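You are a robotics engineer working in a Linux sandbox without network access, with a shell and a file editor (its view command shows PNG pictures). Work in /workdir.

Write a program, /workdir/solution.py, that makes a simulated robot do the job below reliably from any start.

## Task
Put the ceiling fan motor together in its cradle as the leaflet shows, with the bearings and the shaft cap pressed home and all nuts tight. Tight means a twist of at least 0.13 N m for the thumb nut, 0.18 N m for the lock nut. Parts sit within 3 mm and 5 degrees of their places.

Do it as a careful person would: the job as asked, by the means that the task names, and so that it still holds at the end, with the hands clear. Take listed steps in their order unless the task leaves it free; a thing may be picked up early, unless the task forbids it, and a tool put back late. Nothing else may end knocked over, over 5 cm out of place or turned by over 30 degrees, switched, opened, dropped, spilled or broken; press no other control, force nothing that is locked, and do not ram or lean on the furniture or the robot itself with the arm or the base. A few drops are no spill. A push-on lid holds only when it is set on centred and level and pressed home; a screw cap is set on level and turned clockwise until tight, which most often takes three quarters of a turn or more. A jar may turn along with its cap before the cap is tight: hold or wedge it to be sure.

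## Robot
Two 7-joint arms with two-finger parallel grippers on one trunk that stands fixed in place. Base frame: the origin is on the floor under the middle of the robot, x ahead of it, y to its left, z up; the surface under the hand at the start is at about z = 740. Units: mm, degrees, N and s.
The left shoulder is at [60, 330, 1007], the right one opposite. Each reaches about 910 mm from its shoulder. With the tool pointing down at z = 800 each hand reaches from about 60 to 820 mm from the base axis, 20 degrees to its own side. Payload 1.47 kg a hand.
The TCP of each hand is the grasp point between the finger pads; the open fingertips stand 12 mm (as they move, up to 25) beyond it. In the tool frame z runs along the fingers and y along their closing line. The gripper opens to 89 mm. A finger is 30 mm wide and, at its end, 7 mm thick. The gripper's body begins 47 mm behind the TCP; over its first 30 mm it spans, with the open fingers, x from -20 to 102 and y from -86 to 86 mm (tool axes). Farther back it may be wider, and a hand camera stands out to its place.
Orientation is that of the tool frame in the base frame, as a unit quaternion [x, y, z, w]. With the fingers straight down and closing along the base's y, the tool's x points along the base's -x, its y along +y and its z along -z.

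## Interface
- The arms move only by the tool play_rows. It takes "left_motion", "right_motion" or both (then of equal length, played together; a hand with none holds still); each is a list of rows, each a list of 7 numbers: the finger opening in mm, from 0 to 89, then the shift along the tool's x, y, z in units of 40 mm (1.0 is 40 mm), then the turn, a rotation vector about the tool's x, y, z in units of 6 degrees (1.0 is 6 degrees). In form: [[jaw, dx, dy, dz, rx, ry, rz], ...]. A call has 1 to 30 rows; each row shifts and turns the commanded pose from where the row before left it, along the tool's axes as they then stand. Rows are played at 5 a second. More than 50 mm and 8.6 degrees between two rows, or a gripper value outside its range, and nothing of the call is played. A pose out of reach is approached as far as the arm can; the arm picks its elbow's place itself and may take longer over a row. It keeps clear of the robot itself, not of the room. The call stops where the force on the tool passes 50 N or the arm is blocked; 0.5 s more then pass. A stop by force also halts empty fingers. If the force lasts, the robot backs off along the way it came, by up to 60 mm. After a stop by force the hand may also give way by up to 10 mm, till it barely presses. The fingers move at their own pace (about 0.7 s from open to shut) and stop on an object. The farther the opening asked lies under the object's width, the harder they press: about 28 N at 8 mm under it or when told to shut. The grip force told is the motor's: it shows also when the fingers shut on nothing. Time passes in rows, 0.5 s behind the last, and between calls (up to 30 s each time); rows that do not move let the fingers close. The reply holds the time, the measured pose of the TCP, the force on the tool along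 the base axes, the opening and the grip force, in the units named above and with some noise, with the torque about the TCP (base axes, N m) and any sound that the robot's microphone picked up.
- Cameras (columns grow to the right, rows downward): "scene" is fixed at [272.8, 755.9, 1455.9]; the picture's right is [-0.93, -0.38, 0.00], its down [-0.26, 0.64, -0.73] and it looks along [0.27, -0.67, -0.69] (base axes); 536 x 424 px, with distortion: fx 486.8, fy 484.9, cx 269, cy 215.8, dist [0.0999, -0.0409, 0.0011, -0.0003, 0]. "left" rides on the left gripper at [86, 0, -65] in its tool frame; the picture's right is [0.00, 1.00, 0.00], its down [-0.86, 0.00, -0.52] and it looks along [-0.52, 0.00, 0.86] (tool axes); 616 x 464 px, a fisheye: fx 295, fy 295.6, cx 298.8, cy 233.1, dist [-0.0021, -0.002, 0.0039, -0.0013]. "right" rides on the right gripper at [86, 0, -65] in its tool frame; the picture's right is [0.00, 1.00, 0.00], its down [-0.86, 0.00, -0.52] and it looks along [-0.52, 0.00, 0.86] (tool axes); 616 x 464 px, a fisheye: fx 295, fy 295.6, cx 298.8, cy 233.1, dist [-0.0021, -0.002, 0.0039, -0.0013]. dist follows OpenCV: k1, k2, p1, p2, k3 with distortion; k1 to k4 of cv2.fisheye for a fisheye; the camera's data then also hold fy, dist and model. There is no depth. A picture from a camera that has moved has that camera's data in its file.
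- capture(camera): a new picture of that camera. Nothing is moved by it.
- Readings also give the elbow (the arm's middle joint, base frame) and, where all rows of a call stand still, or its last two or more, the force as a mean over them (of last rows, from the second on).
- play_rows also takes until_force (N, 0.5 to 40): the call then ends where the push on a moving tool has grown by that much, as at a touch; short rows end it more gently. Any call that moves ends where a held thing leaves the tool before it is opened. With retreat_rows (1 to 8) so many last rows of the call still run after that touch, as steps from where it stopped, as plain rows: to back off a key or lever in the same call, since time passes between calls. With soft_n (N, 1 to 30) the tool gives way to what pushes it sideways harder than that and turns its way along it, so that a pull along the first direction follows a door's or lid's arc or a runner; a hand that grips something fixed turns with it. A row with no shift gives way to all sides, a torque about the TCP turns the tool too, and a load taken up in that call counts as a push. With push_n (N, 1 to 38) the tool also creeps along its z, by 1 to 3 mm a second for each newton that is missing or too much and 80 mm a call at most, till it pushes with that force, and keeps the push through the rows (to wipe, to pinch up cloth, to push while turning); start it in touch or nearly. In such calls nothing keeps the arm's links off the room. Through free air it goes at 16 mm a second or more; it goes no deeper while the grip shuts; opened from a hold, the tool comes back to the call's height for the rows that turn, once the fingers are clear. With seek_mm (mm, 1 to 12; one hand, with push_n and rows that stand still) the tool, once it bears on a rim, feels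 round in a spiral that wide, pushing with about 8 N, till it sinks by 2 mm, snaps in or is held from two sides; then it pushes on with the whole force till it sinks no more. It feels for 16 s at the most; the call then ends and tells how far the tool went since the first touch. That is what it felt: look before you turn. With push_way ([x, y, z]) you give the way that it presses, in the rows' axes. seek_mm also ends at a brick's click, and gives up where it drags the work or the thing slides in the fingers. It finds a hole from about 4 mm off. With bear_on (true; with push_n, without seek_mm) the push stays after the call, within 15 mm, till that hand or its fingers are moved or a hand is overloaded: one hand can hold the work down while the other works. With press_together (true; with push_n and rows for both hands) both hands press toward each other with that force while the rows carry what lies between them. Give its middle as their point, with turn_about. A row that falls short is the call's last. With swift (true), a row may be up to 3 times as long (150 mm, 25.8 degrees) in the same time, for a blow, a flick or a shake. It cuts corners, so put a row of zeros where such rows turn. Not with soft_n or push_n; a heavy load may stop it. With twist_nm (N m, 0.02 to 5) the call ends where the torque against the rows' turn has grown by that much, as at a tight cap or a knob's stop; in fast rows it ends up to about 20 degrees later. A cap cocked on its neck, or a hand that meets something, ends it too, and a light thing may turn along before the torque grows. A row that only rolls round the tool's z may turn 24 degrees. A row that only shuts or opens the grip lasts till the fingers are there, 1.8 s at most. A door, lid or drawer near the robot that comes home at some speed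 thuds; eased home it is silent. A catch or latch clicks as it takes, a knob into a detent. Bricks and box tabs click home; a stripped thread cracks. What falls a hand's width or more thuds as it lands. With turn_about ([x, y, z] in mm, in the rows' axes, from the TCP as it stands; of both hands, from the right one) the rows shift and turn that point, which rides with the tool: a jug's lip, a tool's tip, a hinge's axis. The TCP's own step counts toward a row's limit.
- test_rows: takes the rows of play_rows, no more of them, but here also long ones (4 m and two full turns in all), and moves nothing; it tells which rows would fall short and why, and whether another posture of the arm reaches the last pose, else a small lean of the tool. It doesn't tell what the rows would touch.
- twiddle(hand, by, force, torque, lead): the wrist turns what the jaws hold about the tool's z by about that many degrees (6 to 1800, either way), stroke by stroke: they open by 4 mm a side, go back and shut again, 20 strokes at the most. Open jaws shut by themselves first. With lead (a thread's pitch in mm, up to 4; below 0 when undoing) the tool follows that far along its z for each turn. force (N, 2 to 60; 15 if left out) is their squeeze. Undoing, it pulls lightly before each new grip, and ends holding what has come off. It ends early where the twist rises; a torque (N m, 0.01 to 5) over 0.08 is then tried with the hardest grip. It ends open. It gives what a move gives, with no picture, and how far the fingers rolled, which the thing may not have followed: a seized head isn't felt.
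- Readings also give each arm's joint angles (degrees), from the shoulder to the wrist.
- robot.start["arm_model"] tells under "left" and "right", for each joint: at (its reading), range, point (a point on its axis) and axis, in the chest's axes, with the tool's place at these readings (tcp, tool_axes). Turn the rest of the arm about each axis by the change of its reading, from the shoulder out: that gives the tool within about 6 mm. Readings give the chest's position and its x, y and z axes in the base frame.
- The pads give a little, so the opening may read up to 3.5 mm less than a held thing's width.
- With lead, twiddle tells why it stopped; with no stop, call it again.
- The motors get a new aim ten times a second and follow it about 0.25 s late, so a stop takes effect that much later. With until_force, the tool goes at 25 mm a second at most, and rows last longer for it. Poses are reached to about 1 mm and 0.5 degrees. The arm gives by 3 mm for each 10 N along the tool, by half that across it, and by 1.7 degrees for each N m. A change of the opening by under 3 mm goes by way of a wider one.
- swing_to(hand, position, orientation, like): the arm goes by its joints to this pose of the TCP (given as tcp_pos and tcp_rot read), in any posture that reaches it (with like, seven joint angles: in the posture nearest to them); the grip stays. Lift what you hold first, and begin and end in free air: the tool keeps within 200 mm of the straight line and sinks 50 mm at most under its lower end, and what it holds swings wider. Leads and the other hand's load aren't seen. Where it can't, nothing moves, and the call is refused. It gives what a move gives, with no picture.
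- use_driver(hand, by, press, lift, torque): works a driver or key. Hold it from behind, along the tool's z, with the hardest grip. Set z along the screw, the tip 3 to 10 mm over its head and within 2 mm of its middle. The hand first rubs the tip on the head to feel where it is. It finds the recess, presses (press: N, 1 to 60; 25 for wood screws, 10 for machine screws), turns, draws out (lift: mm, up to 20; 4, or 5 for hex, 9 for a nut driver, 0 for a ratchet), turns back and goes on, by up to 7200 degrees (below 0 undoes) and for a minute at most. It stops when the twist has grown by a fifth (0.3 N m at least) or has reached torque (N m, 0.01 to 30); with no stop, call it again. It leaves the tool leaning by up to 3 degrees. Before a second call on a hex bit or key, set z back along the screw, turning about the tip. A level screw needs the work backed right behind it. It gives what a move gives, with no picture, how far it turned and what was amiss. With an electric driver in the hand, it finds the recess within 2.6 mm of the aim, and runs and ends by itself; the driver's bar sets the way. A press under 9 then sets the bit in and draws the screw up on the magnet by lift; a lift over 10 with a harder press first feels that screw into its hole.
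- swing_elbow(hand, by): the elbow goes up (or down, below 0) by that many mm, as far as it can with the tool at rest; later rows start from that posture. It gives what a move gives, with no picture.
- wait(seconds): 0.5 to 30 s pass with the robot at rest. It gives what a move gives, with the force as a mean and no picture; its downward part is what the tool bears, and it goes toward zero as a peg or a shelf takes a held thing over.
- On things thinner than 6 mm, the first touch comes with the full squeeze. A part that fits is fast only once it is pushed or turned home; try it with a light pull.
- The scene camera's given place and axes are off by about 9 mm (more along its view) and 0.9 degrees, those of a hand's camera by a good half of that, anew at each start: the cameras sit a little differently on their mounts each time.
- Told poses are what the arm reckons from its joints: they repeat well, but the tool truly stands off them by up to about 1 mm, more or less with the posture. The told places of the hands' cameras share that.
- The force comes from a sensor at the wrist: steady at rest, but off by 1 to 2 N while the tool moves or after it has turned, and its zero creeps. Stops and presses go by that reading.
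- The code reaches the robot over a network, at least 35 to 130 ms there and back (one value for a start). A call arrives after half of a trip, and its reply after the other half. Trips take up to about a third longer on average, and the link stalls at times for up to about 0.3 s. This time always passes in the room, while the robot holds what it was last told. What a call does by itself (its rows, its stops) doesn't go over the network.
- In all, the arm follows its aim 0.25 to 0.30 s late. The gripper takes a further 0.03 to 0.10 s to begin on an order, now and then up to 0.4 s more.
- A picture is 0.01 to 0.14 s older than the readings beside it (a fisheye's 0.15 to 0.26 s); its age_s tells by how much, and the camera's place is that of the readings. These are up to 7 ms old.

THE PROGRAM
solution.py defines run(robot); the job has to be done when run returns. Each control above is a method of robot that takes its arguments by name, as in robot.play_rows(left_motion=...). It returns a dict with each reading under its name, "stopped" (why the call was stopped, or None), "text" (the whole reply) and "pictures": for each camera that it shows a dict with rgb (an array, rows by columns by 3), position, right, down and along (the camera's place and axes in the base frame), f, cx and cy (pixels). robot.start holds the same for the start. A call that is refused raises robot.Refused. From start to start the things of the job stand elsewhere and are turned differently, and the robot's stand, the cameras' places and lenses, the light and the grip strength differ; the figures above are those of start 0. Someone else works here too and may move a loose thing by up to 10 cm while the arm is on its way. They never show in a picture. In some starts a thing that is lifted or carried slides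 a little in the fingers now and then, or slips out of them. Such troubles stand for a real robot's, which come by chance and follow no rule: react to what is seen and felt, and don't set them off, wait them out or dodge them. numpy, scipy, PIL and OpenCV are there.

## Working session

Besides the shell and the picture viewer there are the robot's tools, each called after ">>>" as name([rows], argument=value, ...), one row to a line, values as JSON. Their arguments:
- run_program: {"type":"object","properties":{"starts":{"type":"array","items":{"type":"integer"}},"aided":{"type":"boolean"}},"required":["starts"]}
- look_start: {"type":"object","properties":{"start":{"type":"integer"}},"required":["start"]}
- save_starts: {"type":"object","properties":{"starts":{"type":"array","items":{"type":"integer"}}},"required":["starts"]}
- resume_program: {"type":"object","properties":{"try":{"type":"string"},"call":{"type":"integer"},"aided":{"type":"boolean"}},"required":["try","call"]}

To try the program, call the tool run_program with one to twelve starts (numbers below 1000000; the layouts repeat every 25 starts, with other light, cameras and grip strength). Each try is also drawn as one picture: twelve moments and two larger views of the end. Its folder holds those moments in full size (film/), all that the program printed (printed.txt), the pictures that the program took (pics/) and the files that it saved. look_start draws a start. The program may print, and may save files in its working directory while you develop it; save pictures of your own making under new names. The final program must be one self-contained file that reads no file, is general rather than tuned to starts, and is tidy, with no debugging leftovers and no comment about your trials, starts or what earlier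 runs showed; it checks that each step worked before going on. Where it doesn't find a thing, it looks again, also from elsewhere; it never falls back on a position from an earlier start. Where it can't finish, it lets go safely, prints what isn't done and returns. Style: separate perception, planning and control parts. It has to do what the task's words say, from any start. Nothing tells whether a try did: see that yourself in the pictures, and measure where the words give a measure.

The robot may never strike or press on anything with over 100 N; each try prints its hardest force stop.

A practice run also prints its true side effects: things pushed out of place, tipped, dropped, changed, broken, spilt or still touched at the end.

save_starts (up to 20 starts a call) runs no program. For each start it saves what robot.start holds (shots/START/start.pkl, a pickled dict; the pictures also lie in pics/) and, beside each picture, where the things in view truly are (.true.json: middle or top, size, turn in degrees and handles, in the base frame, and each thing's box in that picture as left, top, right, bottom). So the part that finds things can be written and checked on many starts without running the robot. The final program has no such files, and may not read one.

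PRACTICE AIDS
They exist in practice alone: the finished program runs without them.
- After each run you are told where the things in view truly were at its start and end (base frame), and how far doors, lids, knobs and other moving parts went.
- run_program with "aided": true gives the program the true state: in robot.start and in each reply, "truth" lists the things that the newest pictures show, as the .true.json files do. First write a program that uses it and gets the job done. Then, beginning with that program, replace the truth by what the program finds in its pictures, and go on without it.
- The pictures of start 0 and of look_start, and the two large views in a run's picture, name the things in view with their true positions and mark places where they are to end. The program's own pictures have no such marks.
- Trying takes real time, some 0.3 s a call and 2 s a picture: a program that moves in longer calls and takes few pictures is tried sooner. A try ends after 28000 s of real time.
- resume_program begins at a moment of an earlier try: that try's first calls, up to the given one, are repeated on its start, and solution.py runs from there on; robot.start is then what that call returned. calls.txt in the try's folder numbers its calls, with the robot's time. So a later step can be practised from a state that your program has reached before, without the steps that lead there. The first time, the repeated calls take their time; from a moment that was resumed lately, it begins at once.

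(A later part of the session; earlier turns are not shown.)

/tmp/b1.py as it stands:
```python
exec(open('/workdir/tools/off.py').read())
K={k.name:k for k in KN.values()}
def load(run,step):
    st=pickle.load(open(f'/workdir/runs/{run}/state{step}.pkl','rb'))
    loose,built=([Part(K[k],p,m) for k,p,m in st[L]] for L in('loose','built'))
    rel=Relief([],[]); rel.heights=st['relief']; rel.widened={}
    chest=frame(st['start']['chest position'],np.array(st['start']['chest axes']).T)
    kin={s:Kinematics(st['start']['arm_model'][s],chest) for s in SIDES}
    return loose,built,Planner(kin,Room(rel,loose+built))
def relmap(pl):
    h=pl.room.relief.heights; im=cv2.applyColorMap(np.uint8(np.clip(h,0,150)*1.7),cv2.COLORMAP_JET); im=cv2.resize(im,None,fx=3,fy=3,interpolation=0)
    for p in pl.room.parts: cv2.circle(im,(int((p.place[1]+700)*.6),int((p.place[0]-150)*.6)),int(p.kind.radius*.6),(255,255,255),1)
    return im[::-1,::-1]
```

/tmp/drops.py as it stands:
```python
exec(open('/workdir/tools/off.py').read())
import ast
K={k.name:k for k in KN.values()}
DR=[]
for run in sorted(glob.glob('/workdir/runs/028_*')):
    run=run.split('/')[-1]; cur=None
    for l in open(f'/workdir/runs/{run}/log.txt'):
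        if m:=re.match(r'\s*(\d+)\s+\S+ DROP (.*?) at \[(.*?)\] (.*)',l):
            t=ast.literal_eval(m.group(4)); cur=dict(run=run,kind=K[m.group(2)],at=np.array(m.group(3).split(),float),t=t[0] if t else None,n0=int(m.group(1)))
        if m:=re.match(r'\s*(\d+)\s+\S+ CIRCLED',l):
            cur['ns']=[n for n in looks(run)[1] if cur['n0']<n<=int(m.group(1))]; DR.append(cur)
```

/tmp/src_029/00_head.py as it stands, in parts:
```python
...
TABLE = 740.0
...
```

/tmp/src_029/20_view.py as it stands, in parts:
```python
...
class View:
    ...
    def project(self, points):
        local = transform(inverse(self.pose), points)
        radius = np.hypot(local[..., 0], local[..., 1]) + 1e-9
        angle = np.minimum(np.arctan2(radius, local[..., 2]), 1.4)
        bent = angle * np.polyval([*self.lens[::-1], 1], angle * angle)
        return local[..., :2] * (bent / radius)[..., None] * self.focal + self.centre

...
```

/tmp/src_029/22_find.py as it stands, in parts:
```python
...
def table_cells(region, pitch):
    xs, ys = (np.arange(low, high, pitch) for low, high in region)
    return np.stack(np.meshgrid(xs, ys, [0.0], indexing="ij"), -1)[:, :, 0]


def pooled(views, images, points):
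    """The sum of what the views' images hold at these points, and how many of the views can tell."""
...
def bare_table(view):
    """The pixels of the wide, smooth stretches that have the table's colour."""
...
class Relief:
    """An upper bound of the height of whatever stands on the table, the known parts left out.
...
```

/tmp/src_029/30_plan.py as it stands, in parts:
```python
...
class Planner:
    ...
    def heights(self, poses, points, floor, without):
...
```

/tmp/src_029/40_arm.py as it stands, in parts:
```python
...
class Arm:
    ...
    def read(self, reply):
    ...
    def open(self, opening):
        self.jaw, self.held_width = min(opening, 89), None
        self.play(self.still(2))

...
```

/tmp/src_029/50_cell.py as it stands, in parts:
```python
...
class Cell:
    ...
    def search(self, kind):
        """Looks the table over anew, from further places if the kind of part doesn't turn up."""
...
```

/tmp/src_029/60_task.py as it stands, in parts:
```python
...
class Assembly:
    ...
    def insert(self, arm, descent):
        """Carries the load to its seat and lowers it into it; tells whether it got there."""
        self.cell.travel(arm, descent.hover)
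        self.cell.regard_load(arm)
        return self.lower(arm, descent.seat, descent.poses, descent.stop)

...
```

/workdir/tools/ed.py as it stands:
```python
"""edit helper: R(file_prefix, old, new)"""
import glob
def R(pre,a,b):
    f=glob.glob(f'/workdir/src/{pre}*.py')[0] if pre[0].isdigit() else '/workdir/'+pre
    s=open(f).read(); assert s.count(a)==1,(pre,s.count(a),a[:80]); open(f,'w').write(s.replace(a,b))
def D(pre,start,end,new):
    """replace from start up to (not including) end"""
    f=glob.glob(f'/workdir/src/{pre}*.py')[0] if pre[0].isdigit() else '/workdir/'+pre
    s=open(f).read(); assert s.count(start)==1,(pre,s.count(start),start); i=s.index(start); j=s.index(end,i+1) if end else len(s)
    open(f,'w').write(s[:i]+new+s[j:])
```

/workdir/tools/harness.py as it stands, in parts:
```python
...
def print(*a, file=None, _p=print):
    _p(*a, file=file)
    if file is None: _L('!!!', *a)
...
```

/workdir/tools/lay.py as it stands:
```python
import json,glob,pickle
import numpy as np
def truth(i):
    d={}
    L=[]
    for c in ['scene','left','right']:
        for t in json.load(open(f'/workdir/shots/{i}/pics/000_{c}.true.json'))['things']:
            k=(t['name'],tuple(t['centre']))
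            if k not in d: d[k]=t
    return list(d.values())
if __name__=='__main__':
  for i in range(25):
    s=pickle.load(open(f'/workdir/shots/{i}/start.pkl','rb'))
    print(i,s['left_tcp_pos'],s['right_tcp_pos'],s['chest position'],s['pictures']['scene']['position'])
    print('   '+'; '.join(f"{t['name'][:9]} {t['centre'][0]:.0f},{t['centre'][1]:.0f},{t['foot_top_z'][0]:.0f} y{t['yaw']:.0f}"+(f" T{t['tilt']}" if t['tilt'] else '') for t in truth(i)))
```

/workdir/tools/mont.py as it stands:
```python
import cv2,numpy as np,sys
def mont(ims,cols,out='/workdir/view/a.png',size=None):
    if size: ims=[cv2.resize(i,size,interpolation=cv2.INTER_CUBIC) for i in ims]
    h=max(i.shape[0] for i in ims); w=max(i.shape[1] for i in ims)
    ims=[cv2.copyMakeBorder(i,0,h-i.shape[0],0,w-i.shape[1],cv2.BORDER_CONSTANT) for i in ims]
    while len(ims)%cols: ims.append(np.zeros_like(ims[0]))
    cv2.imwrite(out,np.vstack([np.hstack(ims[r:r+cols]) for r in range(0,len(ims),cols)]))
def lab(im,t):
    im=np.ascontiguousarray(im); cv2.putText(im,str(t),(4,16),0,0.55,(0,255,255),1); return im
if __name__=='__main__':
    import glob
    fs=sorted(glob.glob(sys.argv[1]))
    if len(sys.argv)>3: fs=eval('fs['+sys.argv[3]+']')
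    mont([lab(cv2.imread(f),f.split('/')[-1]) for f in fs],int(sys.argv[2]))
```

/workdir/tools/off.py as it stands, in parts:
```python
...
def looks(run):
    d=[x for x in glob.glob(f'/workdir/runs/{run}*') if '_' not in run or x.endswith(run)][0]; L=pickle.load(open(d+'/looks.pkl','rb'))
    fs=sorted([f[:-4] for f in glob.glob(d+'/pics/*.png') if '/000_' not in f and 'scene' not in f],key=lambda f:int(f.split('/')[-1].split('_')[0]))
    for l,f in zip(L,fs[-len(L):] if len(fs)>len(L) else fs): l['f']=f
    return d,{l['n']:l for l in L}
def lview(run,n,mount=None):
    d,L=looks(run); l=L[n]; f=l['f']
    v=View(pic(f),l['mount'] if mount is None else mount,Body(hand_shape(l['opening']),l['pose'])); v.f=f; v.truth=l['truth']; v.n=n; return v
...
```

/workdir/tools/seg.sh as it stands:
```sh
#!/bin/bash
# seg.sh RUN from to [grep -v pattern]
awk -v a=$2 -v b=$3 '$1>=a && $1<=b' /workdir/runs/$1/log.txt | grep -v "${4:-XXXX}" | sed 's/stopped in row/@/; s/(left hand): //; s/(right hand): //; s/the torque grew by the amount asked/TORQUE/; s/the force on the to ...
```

View /workdir/view/a.png

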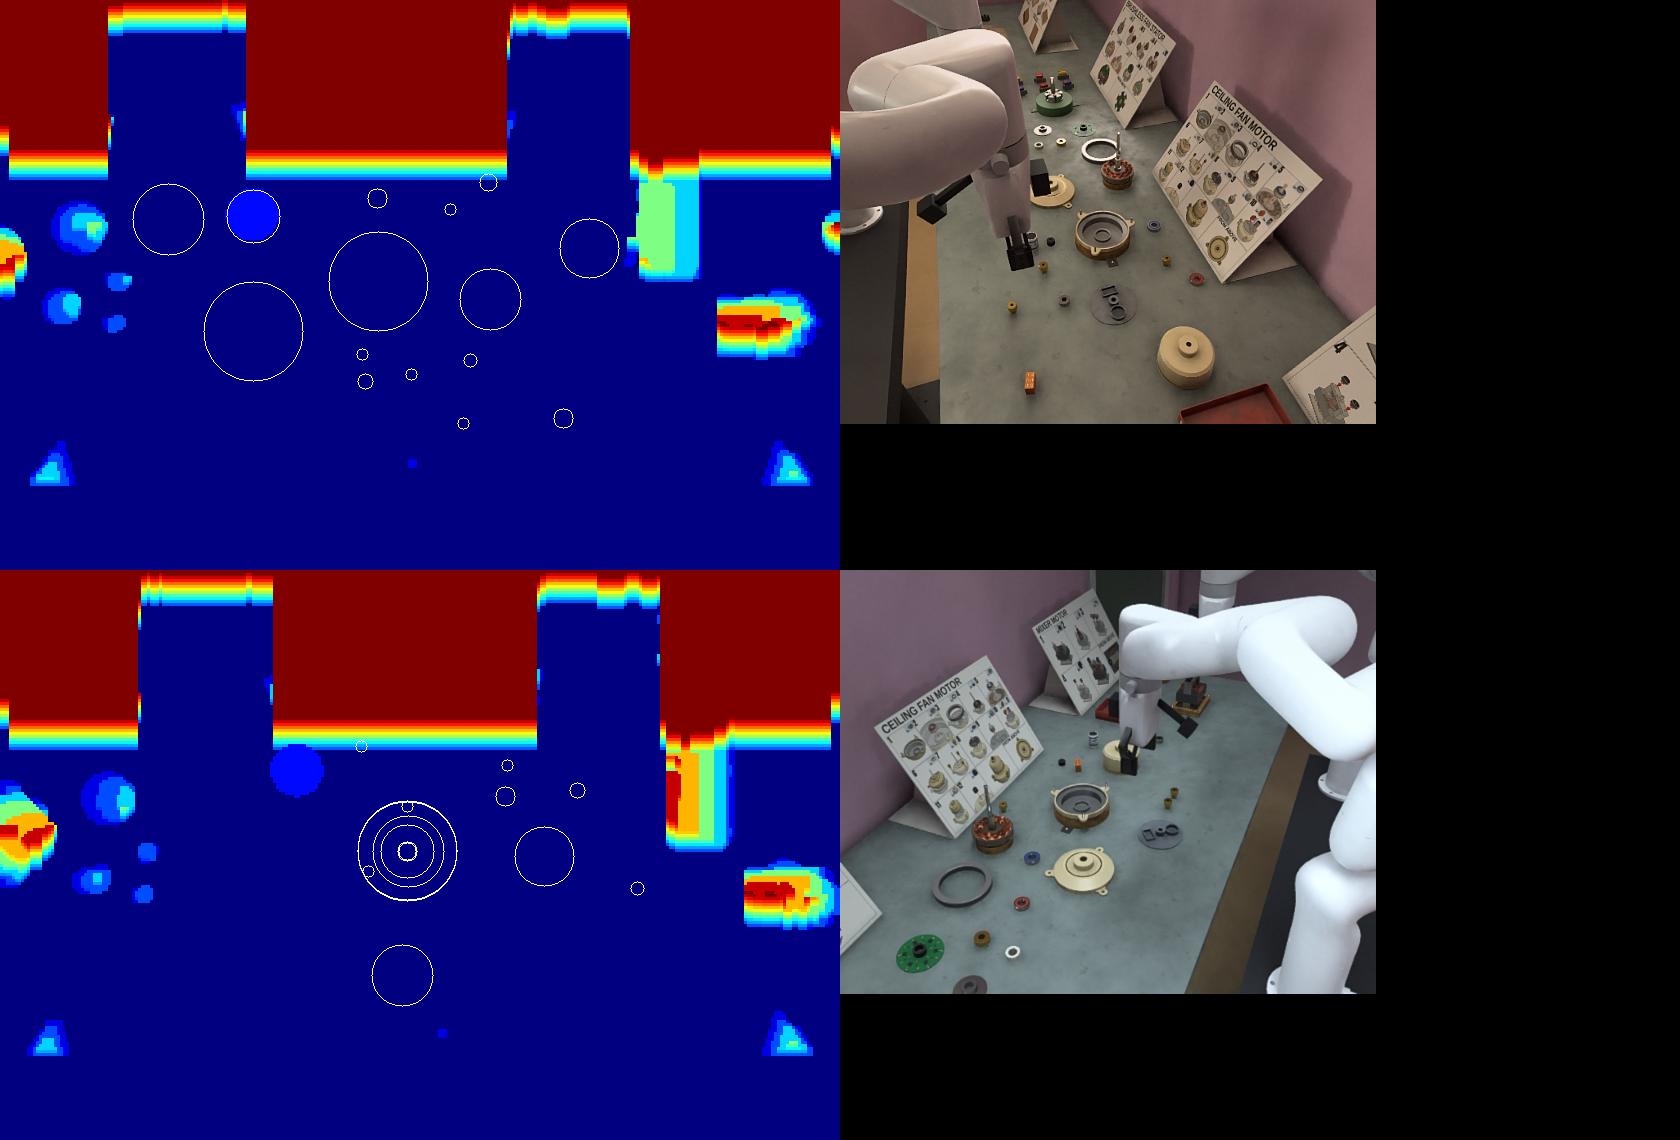

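```bash
cd /workdir && cat > /tmp/b3.py <<'E'
exec(open('/tmp/b1.py').read())
from multiprocessing import Pool
cv2.setNumThreads(1)
def one(run):
    d,L=looks(run); st=pickle.load(open(d+'/state0.pkl','rb')); vs=[lview(run,n) for n in L if n<=st['n']]
    cells = table_cells(Relief.REGION, 5.); heights, masks = np.full(cells.shape[:2], 300.0), [bare_table(view) for view in vs]
    for level in Relief.LEVELS[::-1]:
        bare, tells = pooled(vs, masks, cells + (TABLE + level) * Z)
        heights[(bare > 0.15 * tells) & (bare > 0.6)] = level
    xs=cells[:,0,0]; ys=cells[0,:,1]; by=st['built'][0][1][1,3]
    cov=abs(ys-by)<120
    prof=(heights[:,cov]>0).mean(1)
    im=cv2.applyColorMap(np.uint8(np.clip(heights,0,150)*1.7),cv2.COLORMAP_JET); im=cv2.resize(im[100:],None,fx=2,fy=2,interpolation=0)[::-1,::-1]
    return run+' base x %.0f '%st['built'][0][1][0,3]+' '.join('%d:%.1f'%(x,p) for x,p in zip(xs,prof) if 770<x<900 and x%10==0),lab(im,run)
runs=[r.split('/')[-1] for r in sorted(glob.glob('/workdir/runs/029_*')+glob.glob('/workdir/runs/027_*'))]
with Pool(2) as p: res=p.map(one,runs,1)
for s,_ in res: print(s)
mont([i for _,i in res],3)
E
time python3 /tmp/b3.py
```

```text
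multiprocessing.pool.RemoteTraceback: 
"""
Traceback (most recent call last):
  File "/tmp/b3.py", line 5, in one
    d,L=looks(run); st=pickle.load(open(d+'/state0.pkl','rb')); vs=[lview(run,n) for n in L if n<=st['n']]
                                   ~~~~^^^^^^^^^^^^^^^^^^^^^^
FileNotFoundError: [Errno 2] No such file or directory: '/workdir/runs/027_start223/state0.pkl'
"""

The above exception was the direct cause of the following exception:

Traceback (most recent call last):
  File "/tmp/b3.py", line 16, in <module>
    with Pool(2) as p: res=p.map(one,runs,1)
                           ~~~~~^^^^^^^^^^^^
FileNotFoundError: [Errno 2] No such file or directory: '/workdir/runs/027_start223/state0.pkl'

real	0m21.615s
user	0m37.907s
sys	0m1.713s
```

View /workdir/view/a.png

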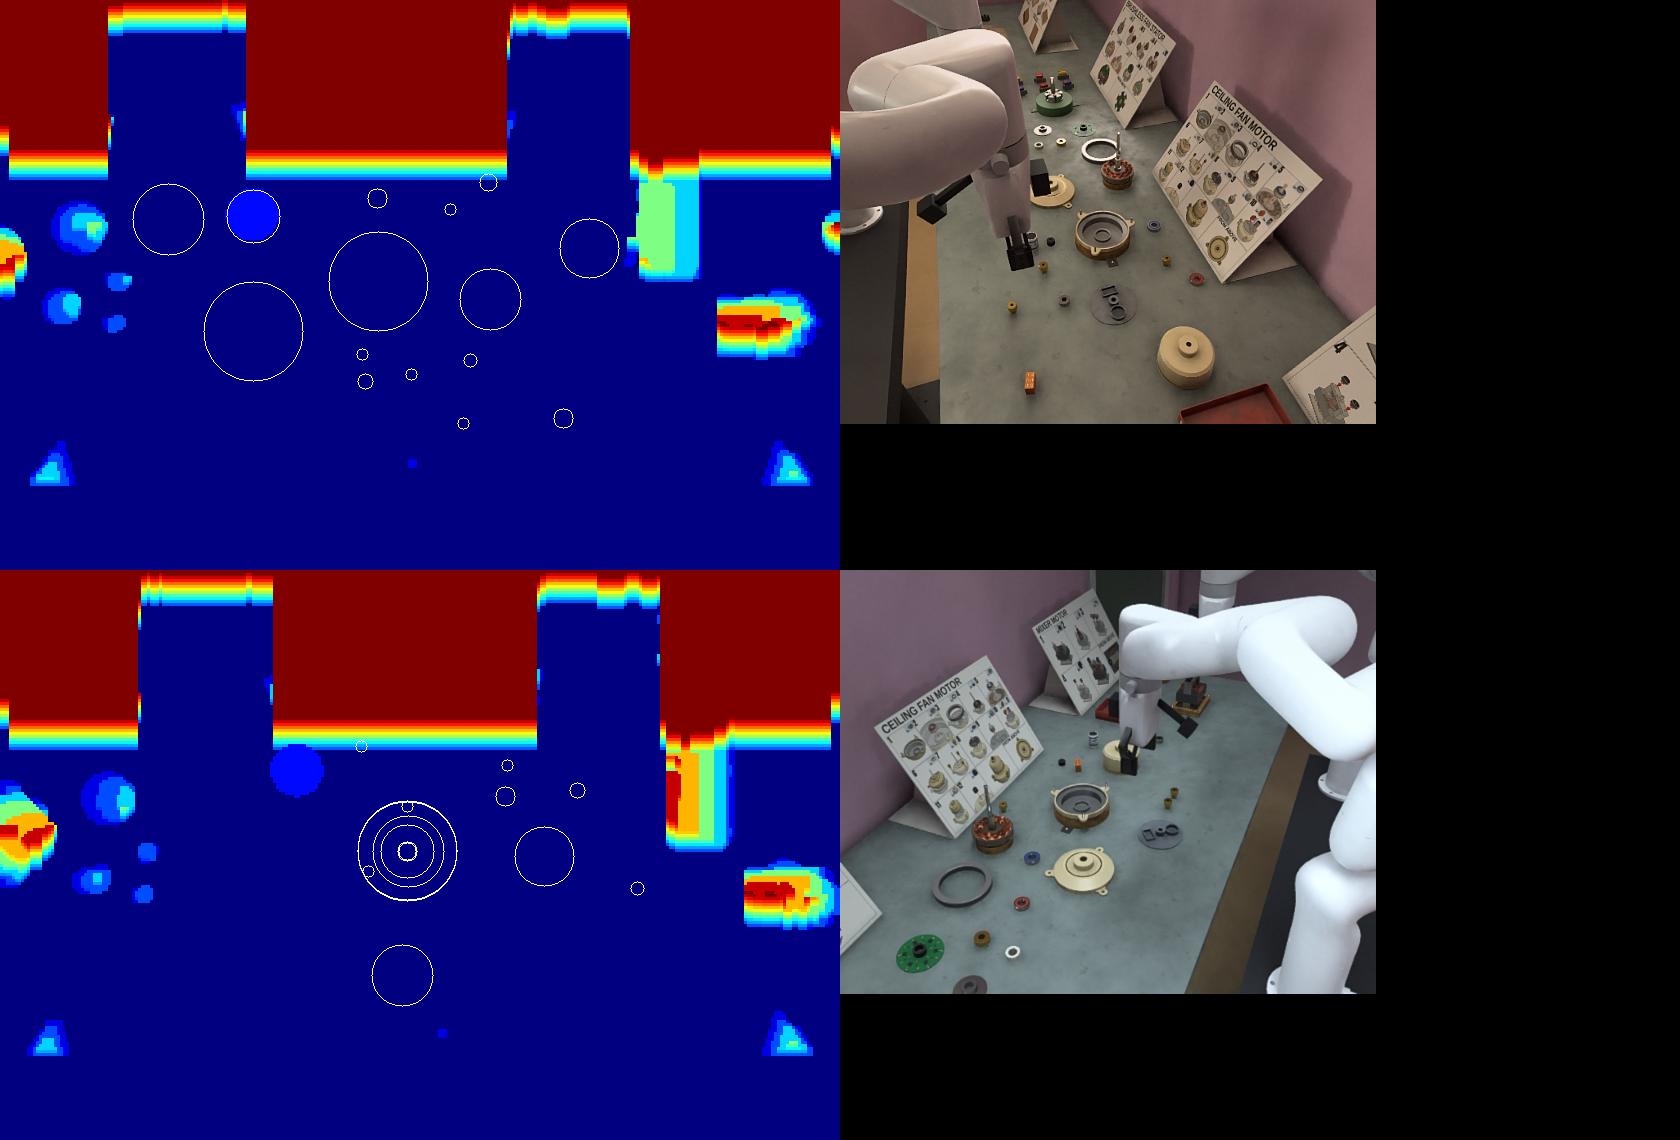

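```bash
cd /workdir && sed -i "s/^with Pool/runs=[r for r in runs if os.path.exists(f'\/workdir\/runs\/{r}\/state0.pkl')]\nwith Pool/" /tmp/b3.py && python3 /tmp/b3.py
```

```text
027_start200 base x 582 780:0.0 790:0.0 800:1.0 810:1.0 820:1.0 830:1.0 840:1.0 850:1.0 860:1.0 870:1.0 880:1.0 890:1.0
027_start203 base x 582 780:0.0 790:0.0 800:1.0 810:1.0 820:1.0 830:1.0 840:1.0 850:1.0 860:1.0 870:1.0 880:1.0 890:1.0
027_start204 base x 582 780:0.1 790:0.0 800:1.0 810:1.0 820:1.0 830:1.0 840:1.0 850:1.0 860:1.0 870:1.0 880:1.0 890:1.0
027_start205 base x 581 780:0.0 790:0.0 800:1.0 810:1.0 820:1.0 830:1.0 840:1.0 850:1.0 860:1.0 870:1.0 880:1.0 890:1.0
027_start212 base x 582 780:0.0 790:0.0 800:0.9 810:1.0 820:1.0 830:1.0 840:1.0 850:1.0 860:1.0 870:1.0 880:1.0 890:1.0
027_start213 base x 583 780:0.0 790:0.0 800:0.0 810:1.0 820:1.0 830:1.0 840:1.0 850:1.0 860:1.0 870:1.0 880:1.0 890:1.0
027_start215 base x 581 780:0.0 790:0.0 800:1.0 810:1.0 820:1.0 830:1.0 840:1.0 850:1.0 860:1.0 870:1.0 880:1.0 890:1.0
027_start216 base x 582 780:0.0 790:1.0 800:1.0 810:1.0 820:1.0 830:1.0 840:1.0 850:1.0 860:1.0 870:1.0 880:1.0 890:1.0
027_start224 base x 633 780:0.0 790:0.0 800:0.0 810:0.1 820:0.1 830:0.0 840:0.0 850:0.4 860:1.0 870:1.0 880:1.0 890:1.0
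029_start401 base x 582 780:0.0 790:0.1 800:1.0 810:1.0 820:1.0 830:1.0 840:1.0 850:1.0 860:1.0 870:1.0 880:1.0 890:1.0
029_start402 base x 582 780:0.0 790:0.4 800:1.0 810:1.0 820:1.0 830:1.0 840:1.0 850:1.0 860:1.0 870:1.0 880:1.0 890:1.0
029_start405 base x 582 780:0.0 790:0.0 800:1.0 810:1.0 820:1.0 830:1.0 840:1.0 850:1.0 860:1.0 870:1.0 880:1.0 890:1.0
029_start407 base x 583 780:0.0 790:0.0 800:1.0 810:1.0 820:1.0 830:1.0 840:1.0 850:1.0 860:1.0 870:1.0 880:1.0 890:1.0
029_start410 base x 584 780:0.0 790:0.0 800:1.0 810:1.0 820:1.0 830:1.0 840:1.0 850:1.0 860:1.0 870:1.0 880:1.0 890:1.0
029_start416 base x 583 780:0.0 790:1.0 800:1.0 810:1.0 820:1.0 830:1.0 840:1.0 850:1.0 860:1.0 870:1.0 880:1.0 890:1.0
029_start417 base x 583 780:0.2 790:0.0 800:1.0 810:1.0 820:1.0 830:1.0 840:1.0 850:1.0 860:1.0 870:1.0 880:1.0 890:1.0
029_start421 base x 583 780:1.0 790:1.0 800:1.0 810:1.0 820:1.0 830:1.0 840:1.0 850:1.0 860:1.0 870:1.0 880:1.0 890:1.0
029_start423 base x 632 780:0.1 790:0.0 800:0.0 810:0.0 820:0.0 830:0.0 840:0.0 850:1.0 860:1.0 870:1.0 880:1.0 890:1.0
029_start424 base x 632 780:0.0 790:0.0 800:0.0 810:0.1 820:0.0 830:0.0 840:0.0 850:1.0 860:1.0 870:1.0 880:1.0 890:1.0
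```

View /workdir/view/a.png

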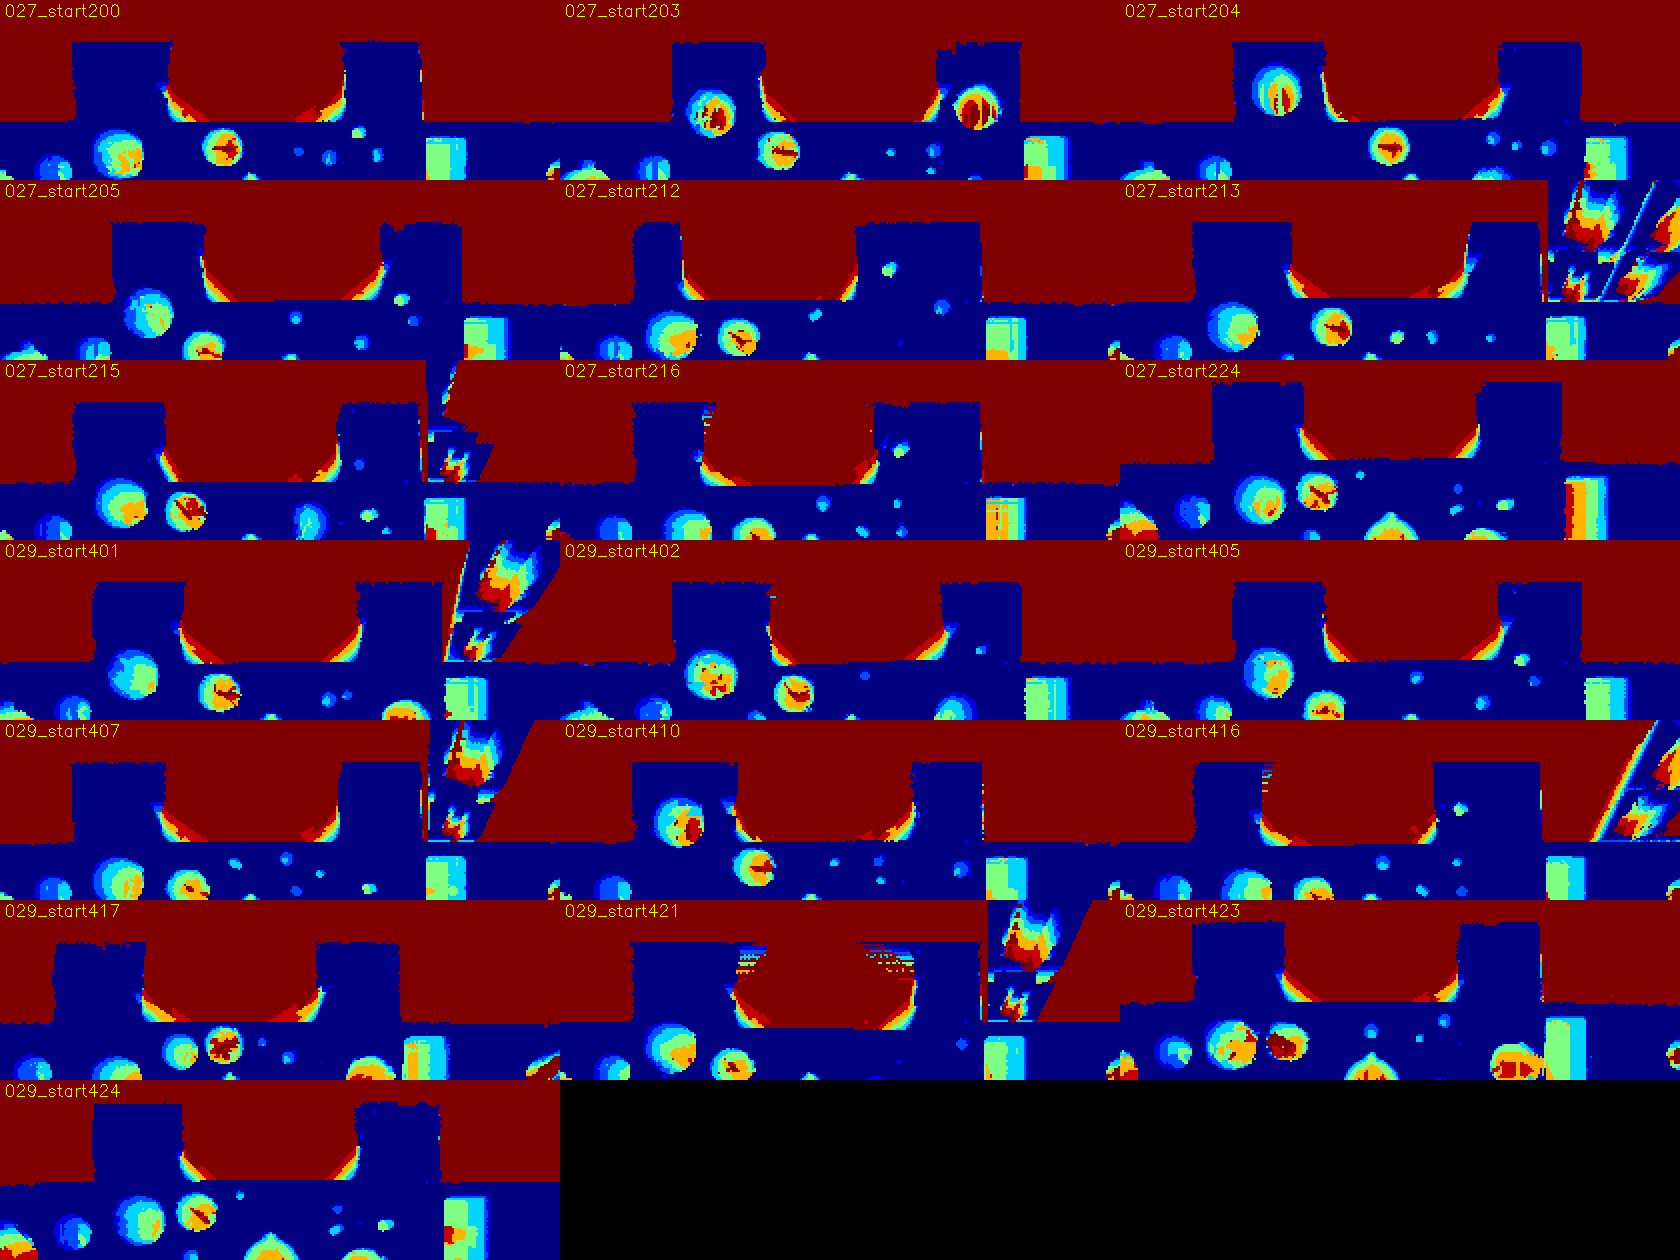

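```bash
cd /workdir && python3 - <<'E'
import sys; sys.path.insert(0,'tools')
from ed import *
R('22','''    LEAFLET_FOOT = 795.0
''','')
R('22','''        covered = ndimage.binary_closing((heights[(xs > 810) & (xs < 980)] > 0).mean(0) > 0.4, np.ones(7))
        heights[np.ix_(xs > self.LEAFLET_FOOT, covered)] = 300
''','''        foot = xs[np.argmax((xs > 700) & (ndimage.minimum_filter1d((heights > 0).mean(1), 9, origin=-4) > 0.45))]
        covered = ndimage.binary_closing((heights[abs(xs - foot - 100) < 85] > 0).mean(0) > 0.4, np.ones(7))
        heights[np.ix_(xs >= foot, covered)] = 300
''')
E
cat > /tmp/b4.py <<'E'
import glob,re
for f in sorted(glob.glob('/workdir/runs/029_*/log.txt')+glob.glob('/workdir/runs/027_*/log.txt')):
    out=[]
    for l in open(f):
        if m:=re.search(r'^\s*(\d+).*sharpen (bottom|top) cover .* now \((\S+) (\S+) \S+ y(\S+) t\S+\) s(\S+) TRUE\((\S+) (\S+) \S+ y(\S+)',l):
            e=(float(m[5])-float(m[9])+60)%120-60; out.append('%s%+.1f'%(m[2][0],e)+('(%s)'%m[1] if abs(e)>2 else ''))
    print(f.split('/')[-2],' '.join(out))
E
python3 /tmp/b4.py; grep "bottom cover" runs/029_start410/log.txt | cut -c1-200 | head -20
```

```text
027_start200 b-0.1 b+0.0 b-0.2 b-0.2 t-0.2 t-0.2 t-0.2 t+0.5 t-0.5 b+0.4 b-0.1 b+0.0
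027_start203 b+0.1 b-0.1 b-0.2 b+0.1 t-0.1 b-0.1 t+0.2 t+0.5 t-0.2 t+0.3 b+0.7 b-0.5 b+0.8
027_start204 b+0.0 b-0.3 b-0.3 b-0.1 t-0.3 b-0.3 t-0.4 t-0.4 t+0.2 t-0.1 b+0.4 b+0.5 b+0.7
027_start205 
027_start212 b-0.3 b-0.1 b+0.0 b-0.1 t-0.2 t-0.1 t-0.2 t+0.3 t-0.4 b-0.8 b-0.7 b+0.2
027_start213 b-0.1 b+0.0 b+0.0 t+0.3 b+0.0 t+0.1 t+0.1 t+0.1 t+0.2 b-0.2 b+0.4 b-0.1
027_start215 b+0.1 b+0.3 b-0.1 b+0.1 t-0.5 b-0.1 t+0.2 t+0.3 t+1.9 t+1.9 b+0.6 b+1.2 b+0.4
027_start216 b-0.1 b-0.4 b-0.3 b-0.1 t-0.1 b-0.3 t+0.0 t-0.1 t+0.2 t+0.2
027_start223 
027_start224 b-0.1 b-0.2 b+0.0 b+0.0 t-0.2 t-0.2 t-0.3
029_start401 b+0.0 b+0.0 b+0.0 b-0.2 b+0.1 t-0.1 t+0.0 t-0.3 t+0.1 t+0.0 t+0.3 t+0.3 t+0.3 t+0.3
029_start402 b+0.0 b-0.2 b+0.2 b+0.1 b+0.0 b+0.1 b+0.1 t-0.4 b+0.0 t-0.3 t-0.4 t-0.6 t+0.0 b+2.6(785) b+1.8 b+1.2
029_start405 b-0.2 b-0.1 b-0.2
029_start407 b+0.1 b+0.1 b-0.1 b+0.0 b+0.2 t-0.5 t+0.0 t-0.1 t+0.3 t-0.3 b-0.9 b-0.1 b+0.7
029_start410 b+0.0 b-0.1 b-3.6(167) b-5.1(218) b-4.8(268) t+0.1 t-4.4(316) t-4.6(329) t-4.6(405) t-4.7(479)
029_start416 b-0.4 b-0.3 b-0.4 t-0.1 t+0.1 t+0.0 t+0.1 t+0.6 b-0.1 b+0.6
029_start417 b+0.0 b-0.1 b+0.1 t+0.1 t+0.1 t+0.1 t+0.0 t-0.4 b+4.7(1011)
029_start421 b-0.3 b-0.1 b-0.2 b+0.1 t+0.2 t-0.6 t-0.5 t+0.5 t+0.0 b+1.2 b+0.7
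029_start423 
029_start424 b-0.3 b-0.1 b+0.3 b+0.4 t+0.0 t+0.3 t+0.2 t+0.4
  30   43.6 find_parts bottom cover 581,74 m0.32
  30   43.6 find_parts bottom cover 587,71 m0.36
  68  137.2 sharpen bottom cover [64, 67] was (583.6 68.6 748.0 y119.7 t0.0) now (582.4 71.1 748.9 y120.0 t0.0) s0.54 TRUE(581.5 70.0 748..794 y0 t0)
 121  199.3 sharpen bottom cover [117, 120] was (582.4 71.1 748.0 y120.0 t0.0) now (582.8 70.6 748.4 y119.9 t0.0) s0.67 TRUE(582.5 69.0 748..794 y0 t0)
 167  274.7 sharpen bottom cover [163, 166] was (582.8 70.6 748.0 y119.9 t0.0) now (583.6 71.3 748.2 y119.4 t0.0) s0.40 TRUE(582.5 69.5 748..794 y3 t0)
 218  341.3 sharpen bottom cover [214, 217] was (583.6 71.3 748.0 y119.4 t0.0) now (583.6 68.4 747.6 y117.9 t0.0) s0.44 TRUE(582.5 69.5 748..794 y3 t0)
 268  416.0 sharpen bottom cover [264, 267] was (583.6 68.4 748.0 y117.9 t0.0) now (583.2 71.1 748.3 y118.2 t0.0) s0.37 TRUE(582.5 69.5 748..794 y3 t0)
```

```bash
cd /workdir && tools/seg.sh 029_start410 135 158 | cut -c1-190; echo; grep -h "sharpen bottom" runs/029_start417/log.txt runs/029_start402/log.txt | cut -c1-200 | tail -14
```

```text
 135 216.3 grip_seen rotor ring [135] was (844.6 395.9 739.2 y0.0 t0.0) now (844.7 395.9 739.2 y0.0 t0.5) s0.49 TRUE(845.0 395.0 740..756 y-3 t0)
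 136 218.0 . l follow 4 814.5 352.9 789.0 y150.0 l15 o14.8 F [ 0.4 -0.2 -4.1] J-9,63,11 
 137 223.8 . l follow 25 530.8 56.2 837.3 y104.9 l15 o14.8 F [-1.5 0.1 -4.9] J-5,21,33 
 139 224.8 grip_seen rotor ring [139] was (583.0 65.6 807.9 y-44.9 t0.8) now (583.0 66.2 809.0 y-44.9 t1.4) s0.52 TRUE(582.0 65.0 808..826 y-48 t1)
 139 224.8 # lower (582.8 70.6 785.4 y-45.1 t0.0) .. (582.8 70.6 766.4 y-45.1 t0.0) stop 776.9, tool-foot 28.4
 140 226.0 . l follow 2 531.0 61.6 837.3 y105.2 l16 o14.8 F [-1.6 0.2 -5. ] J-6,21,34 
 141 227.6 . l touch 5 {'uf': 4} 530.2 60.5 814.3 y104.5 l16 o14.8 F [-0.1 0. -4.2] 
 142 228.7 . l settle 2 531.0 61.6 815.1 y104.5 l16 o14.8 F [ 0. -0.1 -4.2] 
 143 229.7 . l settle 2 530.9 61.8 814.2 y104.5 l16 o14.8 F [ 0.3 0. -4. ] 
 144 231.7 . l touch 10 {'uf': 4} 530.7 61.6 806.2 y104.5 l16 o14.8 F [ 0.4 0. -2.8] @ 7 FORCE
 145 233.9 . l press 8 {'push_n': 5} 530.7 61.5 806.0 y104.5 l16 o14.8 F [ 0. -0.2 2.3] 
 146 250.8 . l press 8 {'push_n': 7, 'seek_mm': 3} 533.3 62.2 805.2 y103.4 l16 o14.8 F [-1.8 -1.9 2.1] the left: [2.6, 0.6, -0.7]
 147 251.8 . l touch 5 {'uf': 4} 533.6 62.4 805.3 y104.3 l16 o14.8 F [-0.5 -1.4 -0.6] @ 2 FORCE
 148 254.0 . l press 8 {'push_n': 5} 533.8 62.5 805.3 y104.6 l16 o14.8 F [-2.8 -0.3 0.6] 
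 149 256.9 . l open 2 533.9 62.7 805.9 y104.8 l16 o23.6 F [-0.4 0.2 2.4] 
 150 258.1 . l follow 3 533.7 63.1 826.2 y104.8 l16 o23.6 F [-0.1 0.1 -0.1] J-6,23,33 
 151 259.4 . l follow 3 480.8 49.3 825.7 y104.8 l16 o23.6 F [-0.2 0.2 0. ] J-6,16,37 
 154 262.1 . l follow 4 563.2 70.9 825.5 y104.8 l16 o23.6 F [ 0. 0.3 -0.2] J-6,26,32 
 157 264.3 . l follow 2 533.1 63.5 827.0 y104.8 l16 o23.6 F [-0.3 0.1 0.1] J-6,22,33 
 157 264.3 sharpen rotor ring [153, 156] was (582.8 70.6 770.0 y-45.1 t0.0) now (583.4 72.4 769.6 y-45.1 t0.0) s0.64 TRUE(583.0 70.0 770..786 y-49 t0)
 157 264.3 inspect rotor ring [153, 156] want (582.8 70.6 770.0 y-45.1 t0.0) seen (583.4 72.4 769.6 y-45.1 t0.0) m0.63 TRUE(583.0 70.0 770..786 y-49 t0)
 157 264.3 === STEP 2 stator cpu 37 mem 304 12:36:18
 158 265.7 . l open 2 533.2 63.6 826.8 y104.8 l16 o23.6 F [ 0. 0.3 -0.1] 

 722 1188.8 sharpen bottom cover [718, 721] was (581.9 120.8 748.0 y0.0 t0.0) now (579.9 125.7 748.1 y1.4 t0.0) s0.21 
 767 1252.0 sharpen bottom cover [763, 766] was (579.9 125.7 748.0 y1.4 t0.0) now (581.0 126.5 748.1 y1.4 t0.0) s0.21 
1011 1689.4 sharpen bottom cover [1007, 1010] was (581.0 126.5 748.0 y1.4 t0.0) now (585.4 122.9 748.0 y2.7 t0.0) s0.36 TRUE(582.5 119.3 748..794 y-2 t0)
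  68  139.3 sharpen bottom cover [64, 67] was (581.7 -30.3 748.0 y-0.1 t0.0) now (580.6 -30.9 749.1 y0.0 t0.0) s0.57 TRUE(581.5 -30.0 748..794 y0 t0)
 128  212.0 sharpen bottom cover [124, 127] was (580.6 -30.9 748.0 y0.0 t0.0) now (581.2 -31.1 748.6 y-0.2 t0.0) s0.60 TRUE(582.5 -31.0 748..794 y0 t0)
 188  302.1 sharpen bottom cover [184, 187] was (581.2 -31.1 748.0 y-0.2 t0.0) now (581.6 -30.8 748.4 y0.2 t0.0) s0.55 TRUE(582.5 -31.0 748..794 y0 t0)
 233  361.0 sharpen bottom cover [229, 232] was (581.6 -30.8 748.0 y0.2 t0.0) now (581.3 -31.1 747.9 y0.1 t0.0) s0.63 TRUE(582.5 -31.0 748..794 y0 t0)
 288  445.1 sharpen bottom cover [284, 287] was (581.3 -31.1 748.0 y0.1 t0.0) now (581.5 -31.3 748.4 y0.0 t0.0) s0.63 TRUE(582.5 -31.0 748..794 y0 t0)
 330  500.2 sharpen bottom cover [326, 329] was (581.5 -31.3 748.0 y0.0 t0.0) now (582.1 -30.0 748.0 y0.1 t0.0) s0.63 TRUE(582.5 -31.0 748..794 y0 t0)
 381  577.7 sharpen bottom cover [377, 380] was (582.1 -30.0 748.0 y0.1 t0.0) now (581.2 -31.2 747.7 y0.1 t0.0) s0.67 TRUE(582.5 -31.0 748..794 y0 t0)
 422  648.4 sharpen bottom cover [418, 421] was (581.2 -31.2 748.0 y0.1 t0.0) now (581.2 -30.9 748.2 y-0.0 t0.0) s0.56 TRUE(582.5 -31.0 748..794 y0 t0)
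 785 1319.8 sharpen bottom cover [781, 784] was (581.2 -30.9 748.0 y-0.0 t0.0) now (581.3 -30.5 747.9 y-0.4 t0.0) s0.26 TRUE(581.5 -30.5 748..794 y-3 t0)
 834 1391.1 sharpen bottom cover [830, 833] was (581.3 -30.5 748.0 y-0.4 t0.0) now (581.0 -32.3 748.0 y-1.2 t0.0) s0.32 TRUE(581.5 -30.5 748..794 y-3 t0)
1067 1777.9 sharpen bottom cover [1063, 1066] was (581.0 -32.3 748.0 y-1.2 t0.0) now (582.3 -32.4 748.0 y-1.8 t0.0) s0.41 TRUE(581.5 -30.5 748..794 y-3 t0)
```

```bash
cd /workdir && for r in 029_start405 029_start401 029_start402 029_start407; do for n in $(grep "slipped" runs/$r/log.txt | awk '{print $1}'); do echo "--- $r $n"; tools/seg.sh $r $((n-5)) $n | cut -c1-200; done; done; python3 - <<'E'
import sys; sys.path.insert(0,'/workdir/tools')
from off import *
d,L=looks('029_start405'); print([t for t in L[max(L)]['truth'] if 'stator' in t['name']] or [t for n in L for t in L[n]['truth'] if t['name']=='wound fan stator'][-1])
E
grep -h "!!!" runs/029_start4{01,17}/log.txt; ls runs/029_start405/film | tail -3
```

```text
--- 029_start405 201
 196 297.2 . l open 2 671.1 184.3 897.4 y164.8 l0 o7.9 F [-0.1 1.8 -0.2] 
 198 298.3 grip_seen stator [198] was (670.7 183.3 750.7 y-0.0 t0.0) now (671.0 183.1 751.6 y-0.0 t0.2) s0.53 TRUE(671.0 185.0 750..901 y-104 t0)
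 199 300.0 . l follow 4 670.7 183.6 917.2 y164.7 l0 o7.9 F [-0.3 0.2 -6.4] J1,34,17 
 200 301.2 . l follow 2 670.5 183.7 920.2 y164.7 l0 o7.9 F [-0.2 0.2 -6.7] J1,34,17 
 201 303.9 . l follow 14 609.8 34.0 946.5 y154.3 l0 o0.0 F [ 0.1 -0.8 -0.2] J12,33,21 @ 11 the held thing left the tool
 201 303.9 !!! stator: the part slipped out of the fingers
 201 303.9 # withdraw 
--- 029_start401 395
 390 560.4 . r settle 2 470.2 -339.0 778.6 y-149.9 l0 o34.8 F [-0.5 -0.1 0.3] 
 391 561.6 . r open 2 469.6 -338.6 778.3 y-150.0 l0 o18.8 F [-0.2 0. 0.3] 
 393 562.6 grip_seen thumb nut [393] was (469.3 -339.1 740.2 y0.0 t0.0) now (469.7 -339.2 740.3 y-0.0 t0.8) s0.47 TRUE(470.0 -338.0 740..765 y-42 t0)
 394 564.2 . r follow 4 469.5 -338.6 798.3 y-149.9 l0 o18.8 F [-0.3 0.2 0.2] J0,6,-1 
 395 566.9 . r follow 26 434.3 -174.5 806.4 y-133.5 l0 o0.0 F [-0.1 1.1 1. ] J12,4,10 @ 11 the held thing left the tool
 395 566.9 !!! thumb nut: the part slipped out of the fingers
 395 566.9 # withdraw 
--- 029_start402 146
 141 228.1 . l settle 2 733.9 276.9 768.3 y150.0 l0 o31.1 F [-0.1 0. 0.2] 
 142 229.4 . l open 2 733.9 277.3 768.5 y150.0 l0 o14.8 F [ 0.6 1. -0.1] 
 144 230.7 grip_seen rotor ring [144] was (759.5 321.6 740.0 y0.0 t0.0) now (759.3 321.7 740.0 y0.0 t0.5) s0.55 TRUE(760.0 322.0 740..756 y-165 t0)
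 145 232.3 . l follow 4 734.3 276.2 787.7 y150.0 l0 o14.8 F [ 0.1 0. -4.2] J1,53,4 
 146 234.6 . l follow 25 649.6 226.9 843.5 y143.4 l1 o0.0 F [ 0.1 -0.2 0.9] J4,31,7 @ 8 the held thing left the tool
 146 234.6 !!! rotor ring: the part slipped out of the fingers
 146 234.6 # withdraw 
--- 029_start402 248
 243 372.9 . l open 2 710.9 113.8 899.3 y164.9 l15 o7.9 F [ 0.3 1.6 -0.1] 
 245 374.0 grip_seen stator [245] was (710.6 113.0 750.8 y0.0 t0.0) now (710.8 112.9 751.2 y0.0 t0.1) s0.48 TRUE(712.0 113.0 750..901 y-97 t0)
 246 375.7 . l follow 4 710.9 113.0 918.1 y164.9 l15 o7.9 F [-0.2 0. -6.7] J10,34,11 
 247 376.8 . l follow 2 711.1 113.3 923.1 y164.9 l15 o7.9 F [-0.1 0. -6.9] J10,34,11 
 248 379.4 . l follow 12 612.3 2.9 947.9 y153.8 l15 o0.0 F [-0.2 0.3 -0.7] J17,24,16 @ 10 the held thing left the tool
 248 379.4 !!! stator: the part slipped out of the fingers
 248 379.4 # withdraw 
--- 029_start407 87
 82 153.3 . l settle 2 745.8 -19.3 770.7 y179.6 l28 o48.0 F [-0.2 0.1 -0.1] 
 83 154.4 . l settle 2 745.8 -19.3 771.8 y179.6 l28 o48.0 F [-0.2 -0.1 -0.1] 
 84 156.0 . l open 2 746.2 -18.8 774.7 y179.6 l28 o30.4 F [-0.5 -0.1 2.9] 
 86 157.1 grip_seen red bearing [86] was (750.6 -17.8 739.9 y0.0 t0.0) now (750.7 -17.9 740.4 y0.0 t0.1) s0.51 TRUE(753.0 -20.0 740..753 y85 t6)
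 87 158.6 . l follow 4 744.6 -18.6 781.9 y179.6 l28 o0.0 F [-0.6 -0.1 -0.5] J20,59,14 @ 4 the held thing left the tool
 87 158.6 !!! red bearing: the part slipped out of the fingers
 87 158.6 # withdraw 
[{'name': 'wound fan stator', 'centre': [661.0, 103.0, 813.0], 'size': [92.0, 92.0, 150.0], 'yaw': -114.0, 'tilt': 17, 'foot_top_z': [724.0, 902.0]}]
 226  322.7 !!! blue bearing: the blue bearing is not between the fingers
 395  566.9 !!! thumb nut: the part slipped out of the fingers
 642 1029.3 !!! thumb nut: no such part is to be seen
 717 1143.3 !!! thumb nut: the thumb nut is not where it was
 804 1272.7 !!! thumb nut: the fingers shut to 12.0 mm instead of 19.2 mm
 879 1388.3 !!! thumb nut: the thumb nut is not where it was
 954 1501.5 !!! thumb nut: the thumb nut is not where it was
 954 1501.5 !!! Stopped, as the thumb nut is not where it was. Not done: thumb nut, carrier, lock nut, terminal block, capacitor, canopy, shaft cap.
 138  227.8 !!! rotor ring: the rotor ring is not between the fingers
09_346s.png
10_412s.png
11_497s.png
```

```bash
cd /workdir && cat > /tmp/b5.py <<'E'
exec(open('/tmp/drops.py').read())
def crop(v,c,half,size=130,gamma=0.7):
    m=v.project(c); s=size/2/(half*295/np.linalg.norm(v.eye-c)); im=cv2.imread(v.f+'.png')
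    T=np.array([[s,0,size/2-s*m[0]],[0,s,size/2-s*m[1]]]); im=cv2.warpAffine(im,T,(size,size),flags=cv2.INTER_CUBIC)
    return np.clip(255*(im/255.)**gamma,0,255).astype(np.uint8)
if __name__=='__main__':
    ims=[]
    for i,x in enumerate(DR):
        t=x['t']
        if t and x['kind'].name[:4] in sys.argv[1:] and (t['tilt']>2 or t['foot_top_z'][0]>742 or 'all' in sys.argv):
            vs=[lview(x['run'],n) for n in x['ns']][-4:]; c=np.array(t['centre'],float); print(i,x['kind'].name,t['centre'],t['size'],t['tilt'],t['foot_top_z'],len(vs))
            row=[lab(crop(v,c,x['kind'].height*.5+12),'%d t%d'%(i,t['tilt'])) for v in vs]; ims+=row+[np.zeros_like(row[0])]*(4-len(row))
    mont(ims,12)
E
python3 /tmp/b5.py shaf lock term thum capa
```

```text
0 thumb nut [557.0, 43.0, 762.0] [20.0, 19.0, 25.0] 90 [748.0, 776.0] 4
1 capacitor [588.0, 25.0, 770.0] [27.0, 27.0, 45.0] 104 [747.0, 794.0] 4
2 terminal block [602.0, -2.0, 764.0] [16.0, 30.0, 24.0] 90 [752.0, 777.0] 4
5 thumb nut [569.0, -11.0, 762.0] [20.0, 19.0, 25.0] 90 [749.0, 774.0] 4
10 terminal block [489.0, -139.0, 755.0] [16.0, 30.0, 24.0] 90 [740.0, 770.0] 4
11 shaft cap [506.0, -92.0, 749.0] [20.0, 20.0, 14.0] 90 [736.0, 762.0] 4
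12 lock nut [462.0, -90.0, 751.0] [24.0, 23.0, 14.0] 90 [740.0, 763.0] 4
13 thumb nut [490.0, 22.0, 750.0] [20.0, 19.0, 25.0] 90 [737.0, 762.0] 4
17 thumb nut [556.0, 179.0, 752.0] [20.0, 19.0, 25.0] 180 [740.0, 765.0] 4
19 terminal block [690.0, 152.0, 748.0] [16.0, 30.0, 24.0] 90 [740.0, 756.0] 4
21 lock nut [611.0, 47.0, 763.0] [24.0, 23.0, 14.0] 90 [748.0, 778.0] 4
26 thumb nut [577.0, 85.0, 763.0] [20.0, 19.0, 25.0] 64 [746.0, 780.0] 4
27 capacitor [540.0, -82.0, 753.0] [27.0, 27.0, 45.0] 90 [737.0, 769.0] 4
28 terminal block [552.0, 123.0, 764.0] [16.0, 30.0, 24.0] 0 [752.0, 776.0] 4
29 shaft cap [558.0, 101.0, 762.0] [20.0, 20.0, 14.0] 90 [749.0, 774.0] 4
36 terminal block [467.0, -198.0, 748.0] [16.0, 30.0, 24.0] 90 [740.0, 756.0] 4
37 shaft cap [640.0, -95.0, 747.0] [20.0, 20.0, 14.0] 180 [740.0, 754.0] 4
39 thumb nut [502.0, -254.0, 752.0] [20.0, 19.0, 25.0] 180 [740.0, 765.0] 4
43 thumb nut [531.0, 230.0, 752.0] [20.0, 19.0, 25.0] 180 [740.0, 765.0] 4
44 terminal block [551.0, 141.0, 771.0] [16.0, 30.0, 24.0] 114 [752.0, 790.0] 4
45 shaft cap [539.0, 123.0, 778.0] [20.0, 20.0, 14.0] 103 [762.0, 793.0] 4
47 thumb nut [512.0, -32.0, 752.0] [20.0, 19.0, 25.0] 180 [740.0, 765.0] 4
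52 capacitor [630.0, -158.0, 754.0] [27.0, 27.0, 45.0] 90 [738.0, 769.0] 4
54 thumb nut [592.0, -130.0, 754.0] [20.0, 19.0, 25.0] 167 [739.0, 770.0] 4
58 thumb nut [658.0, 59.0, 764.0] [20.0, 19.0, 25.0] 0 [752.0, 777.0] 4
59 capacitor [476.0, 64.0, 754.0] [27.0, 27.0, 45.0] 90 [735.0, 772.0] 4
60 terminal block [553.0, -46.0, 748.0] [16.0, 30.0, 24.0] 90 [740.0, 756.0] 4
```

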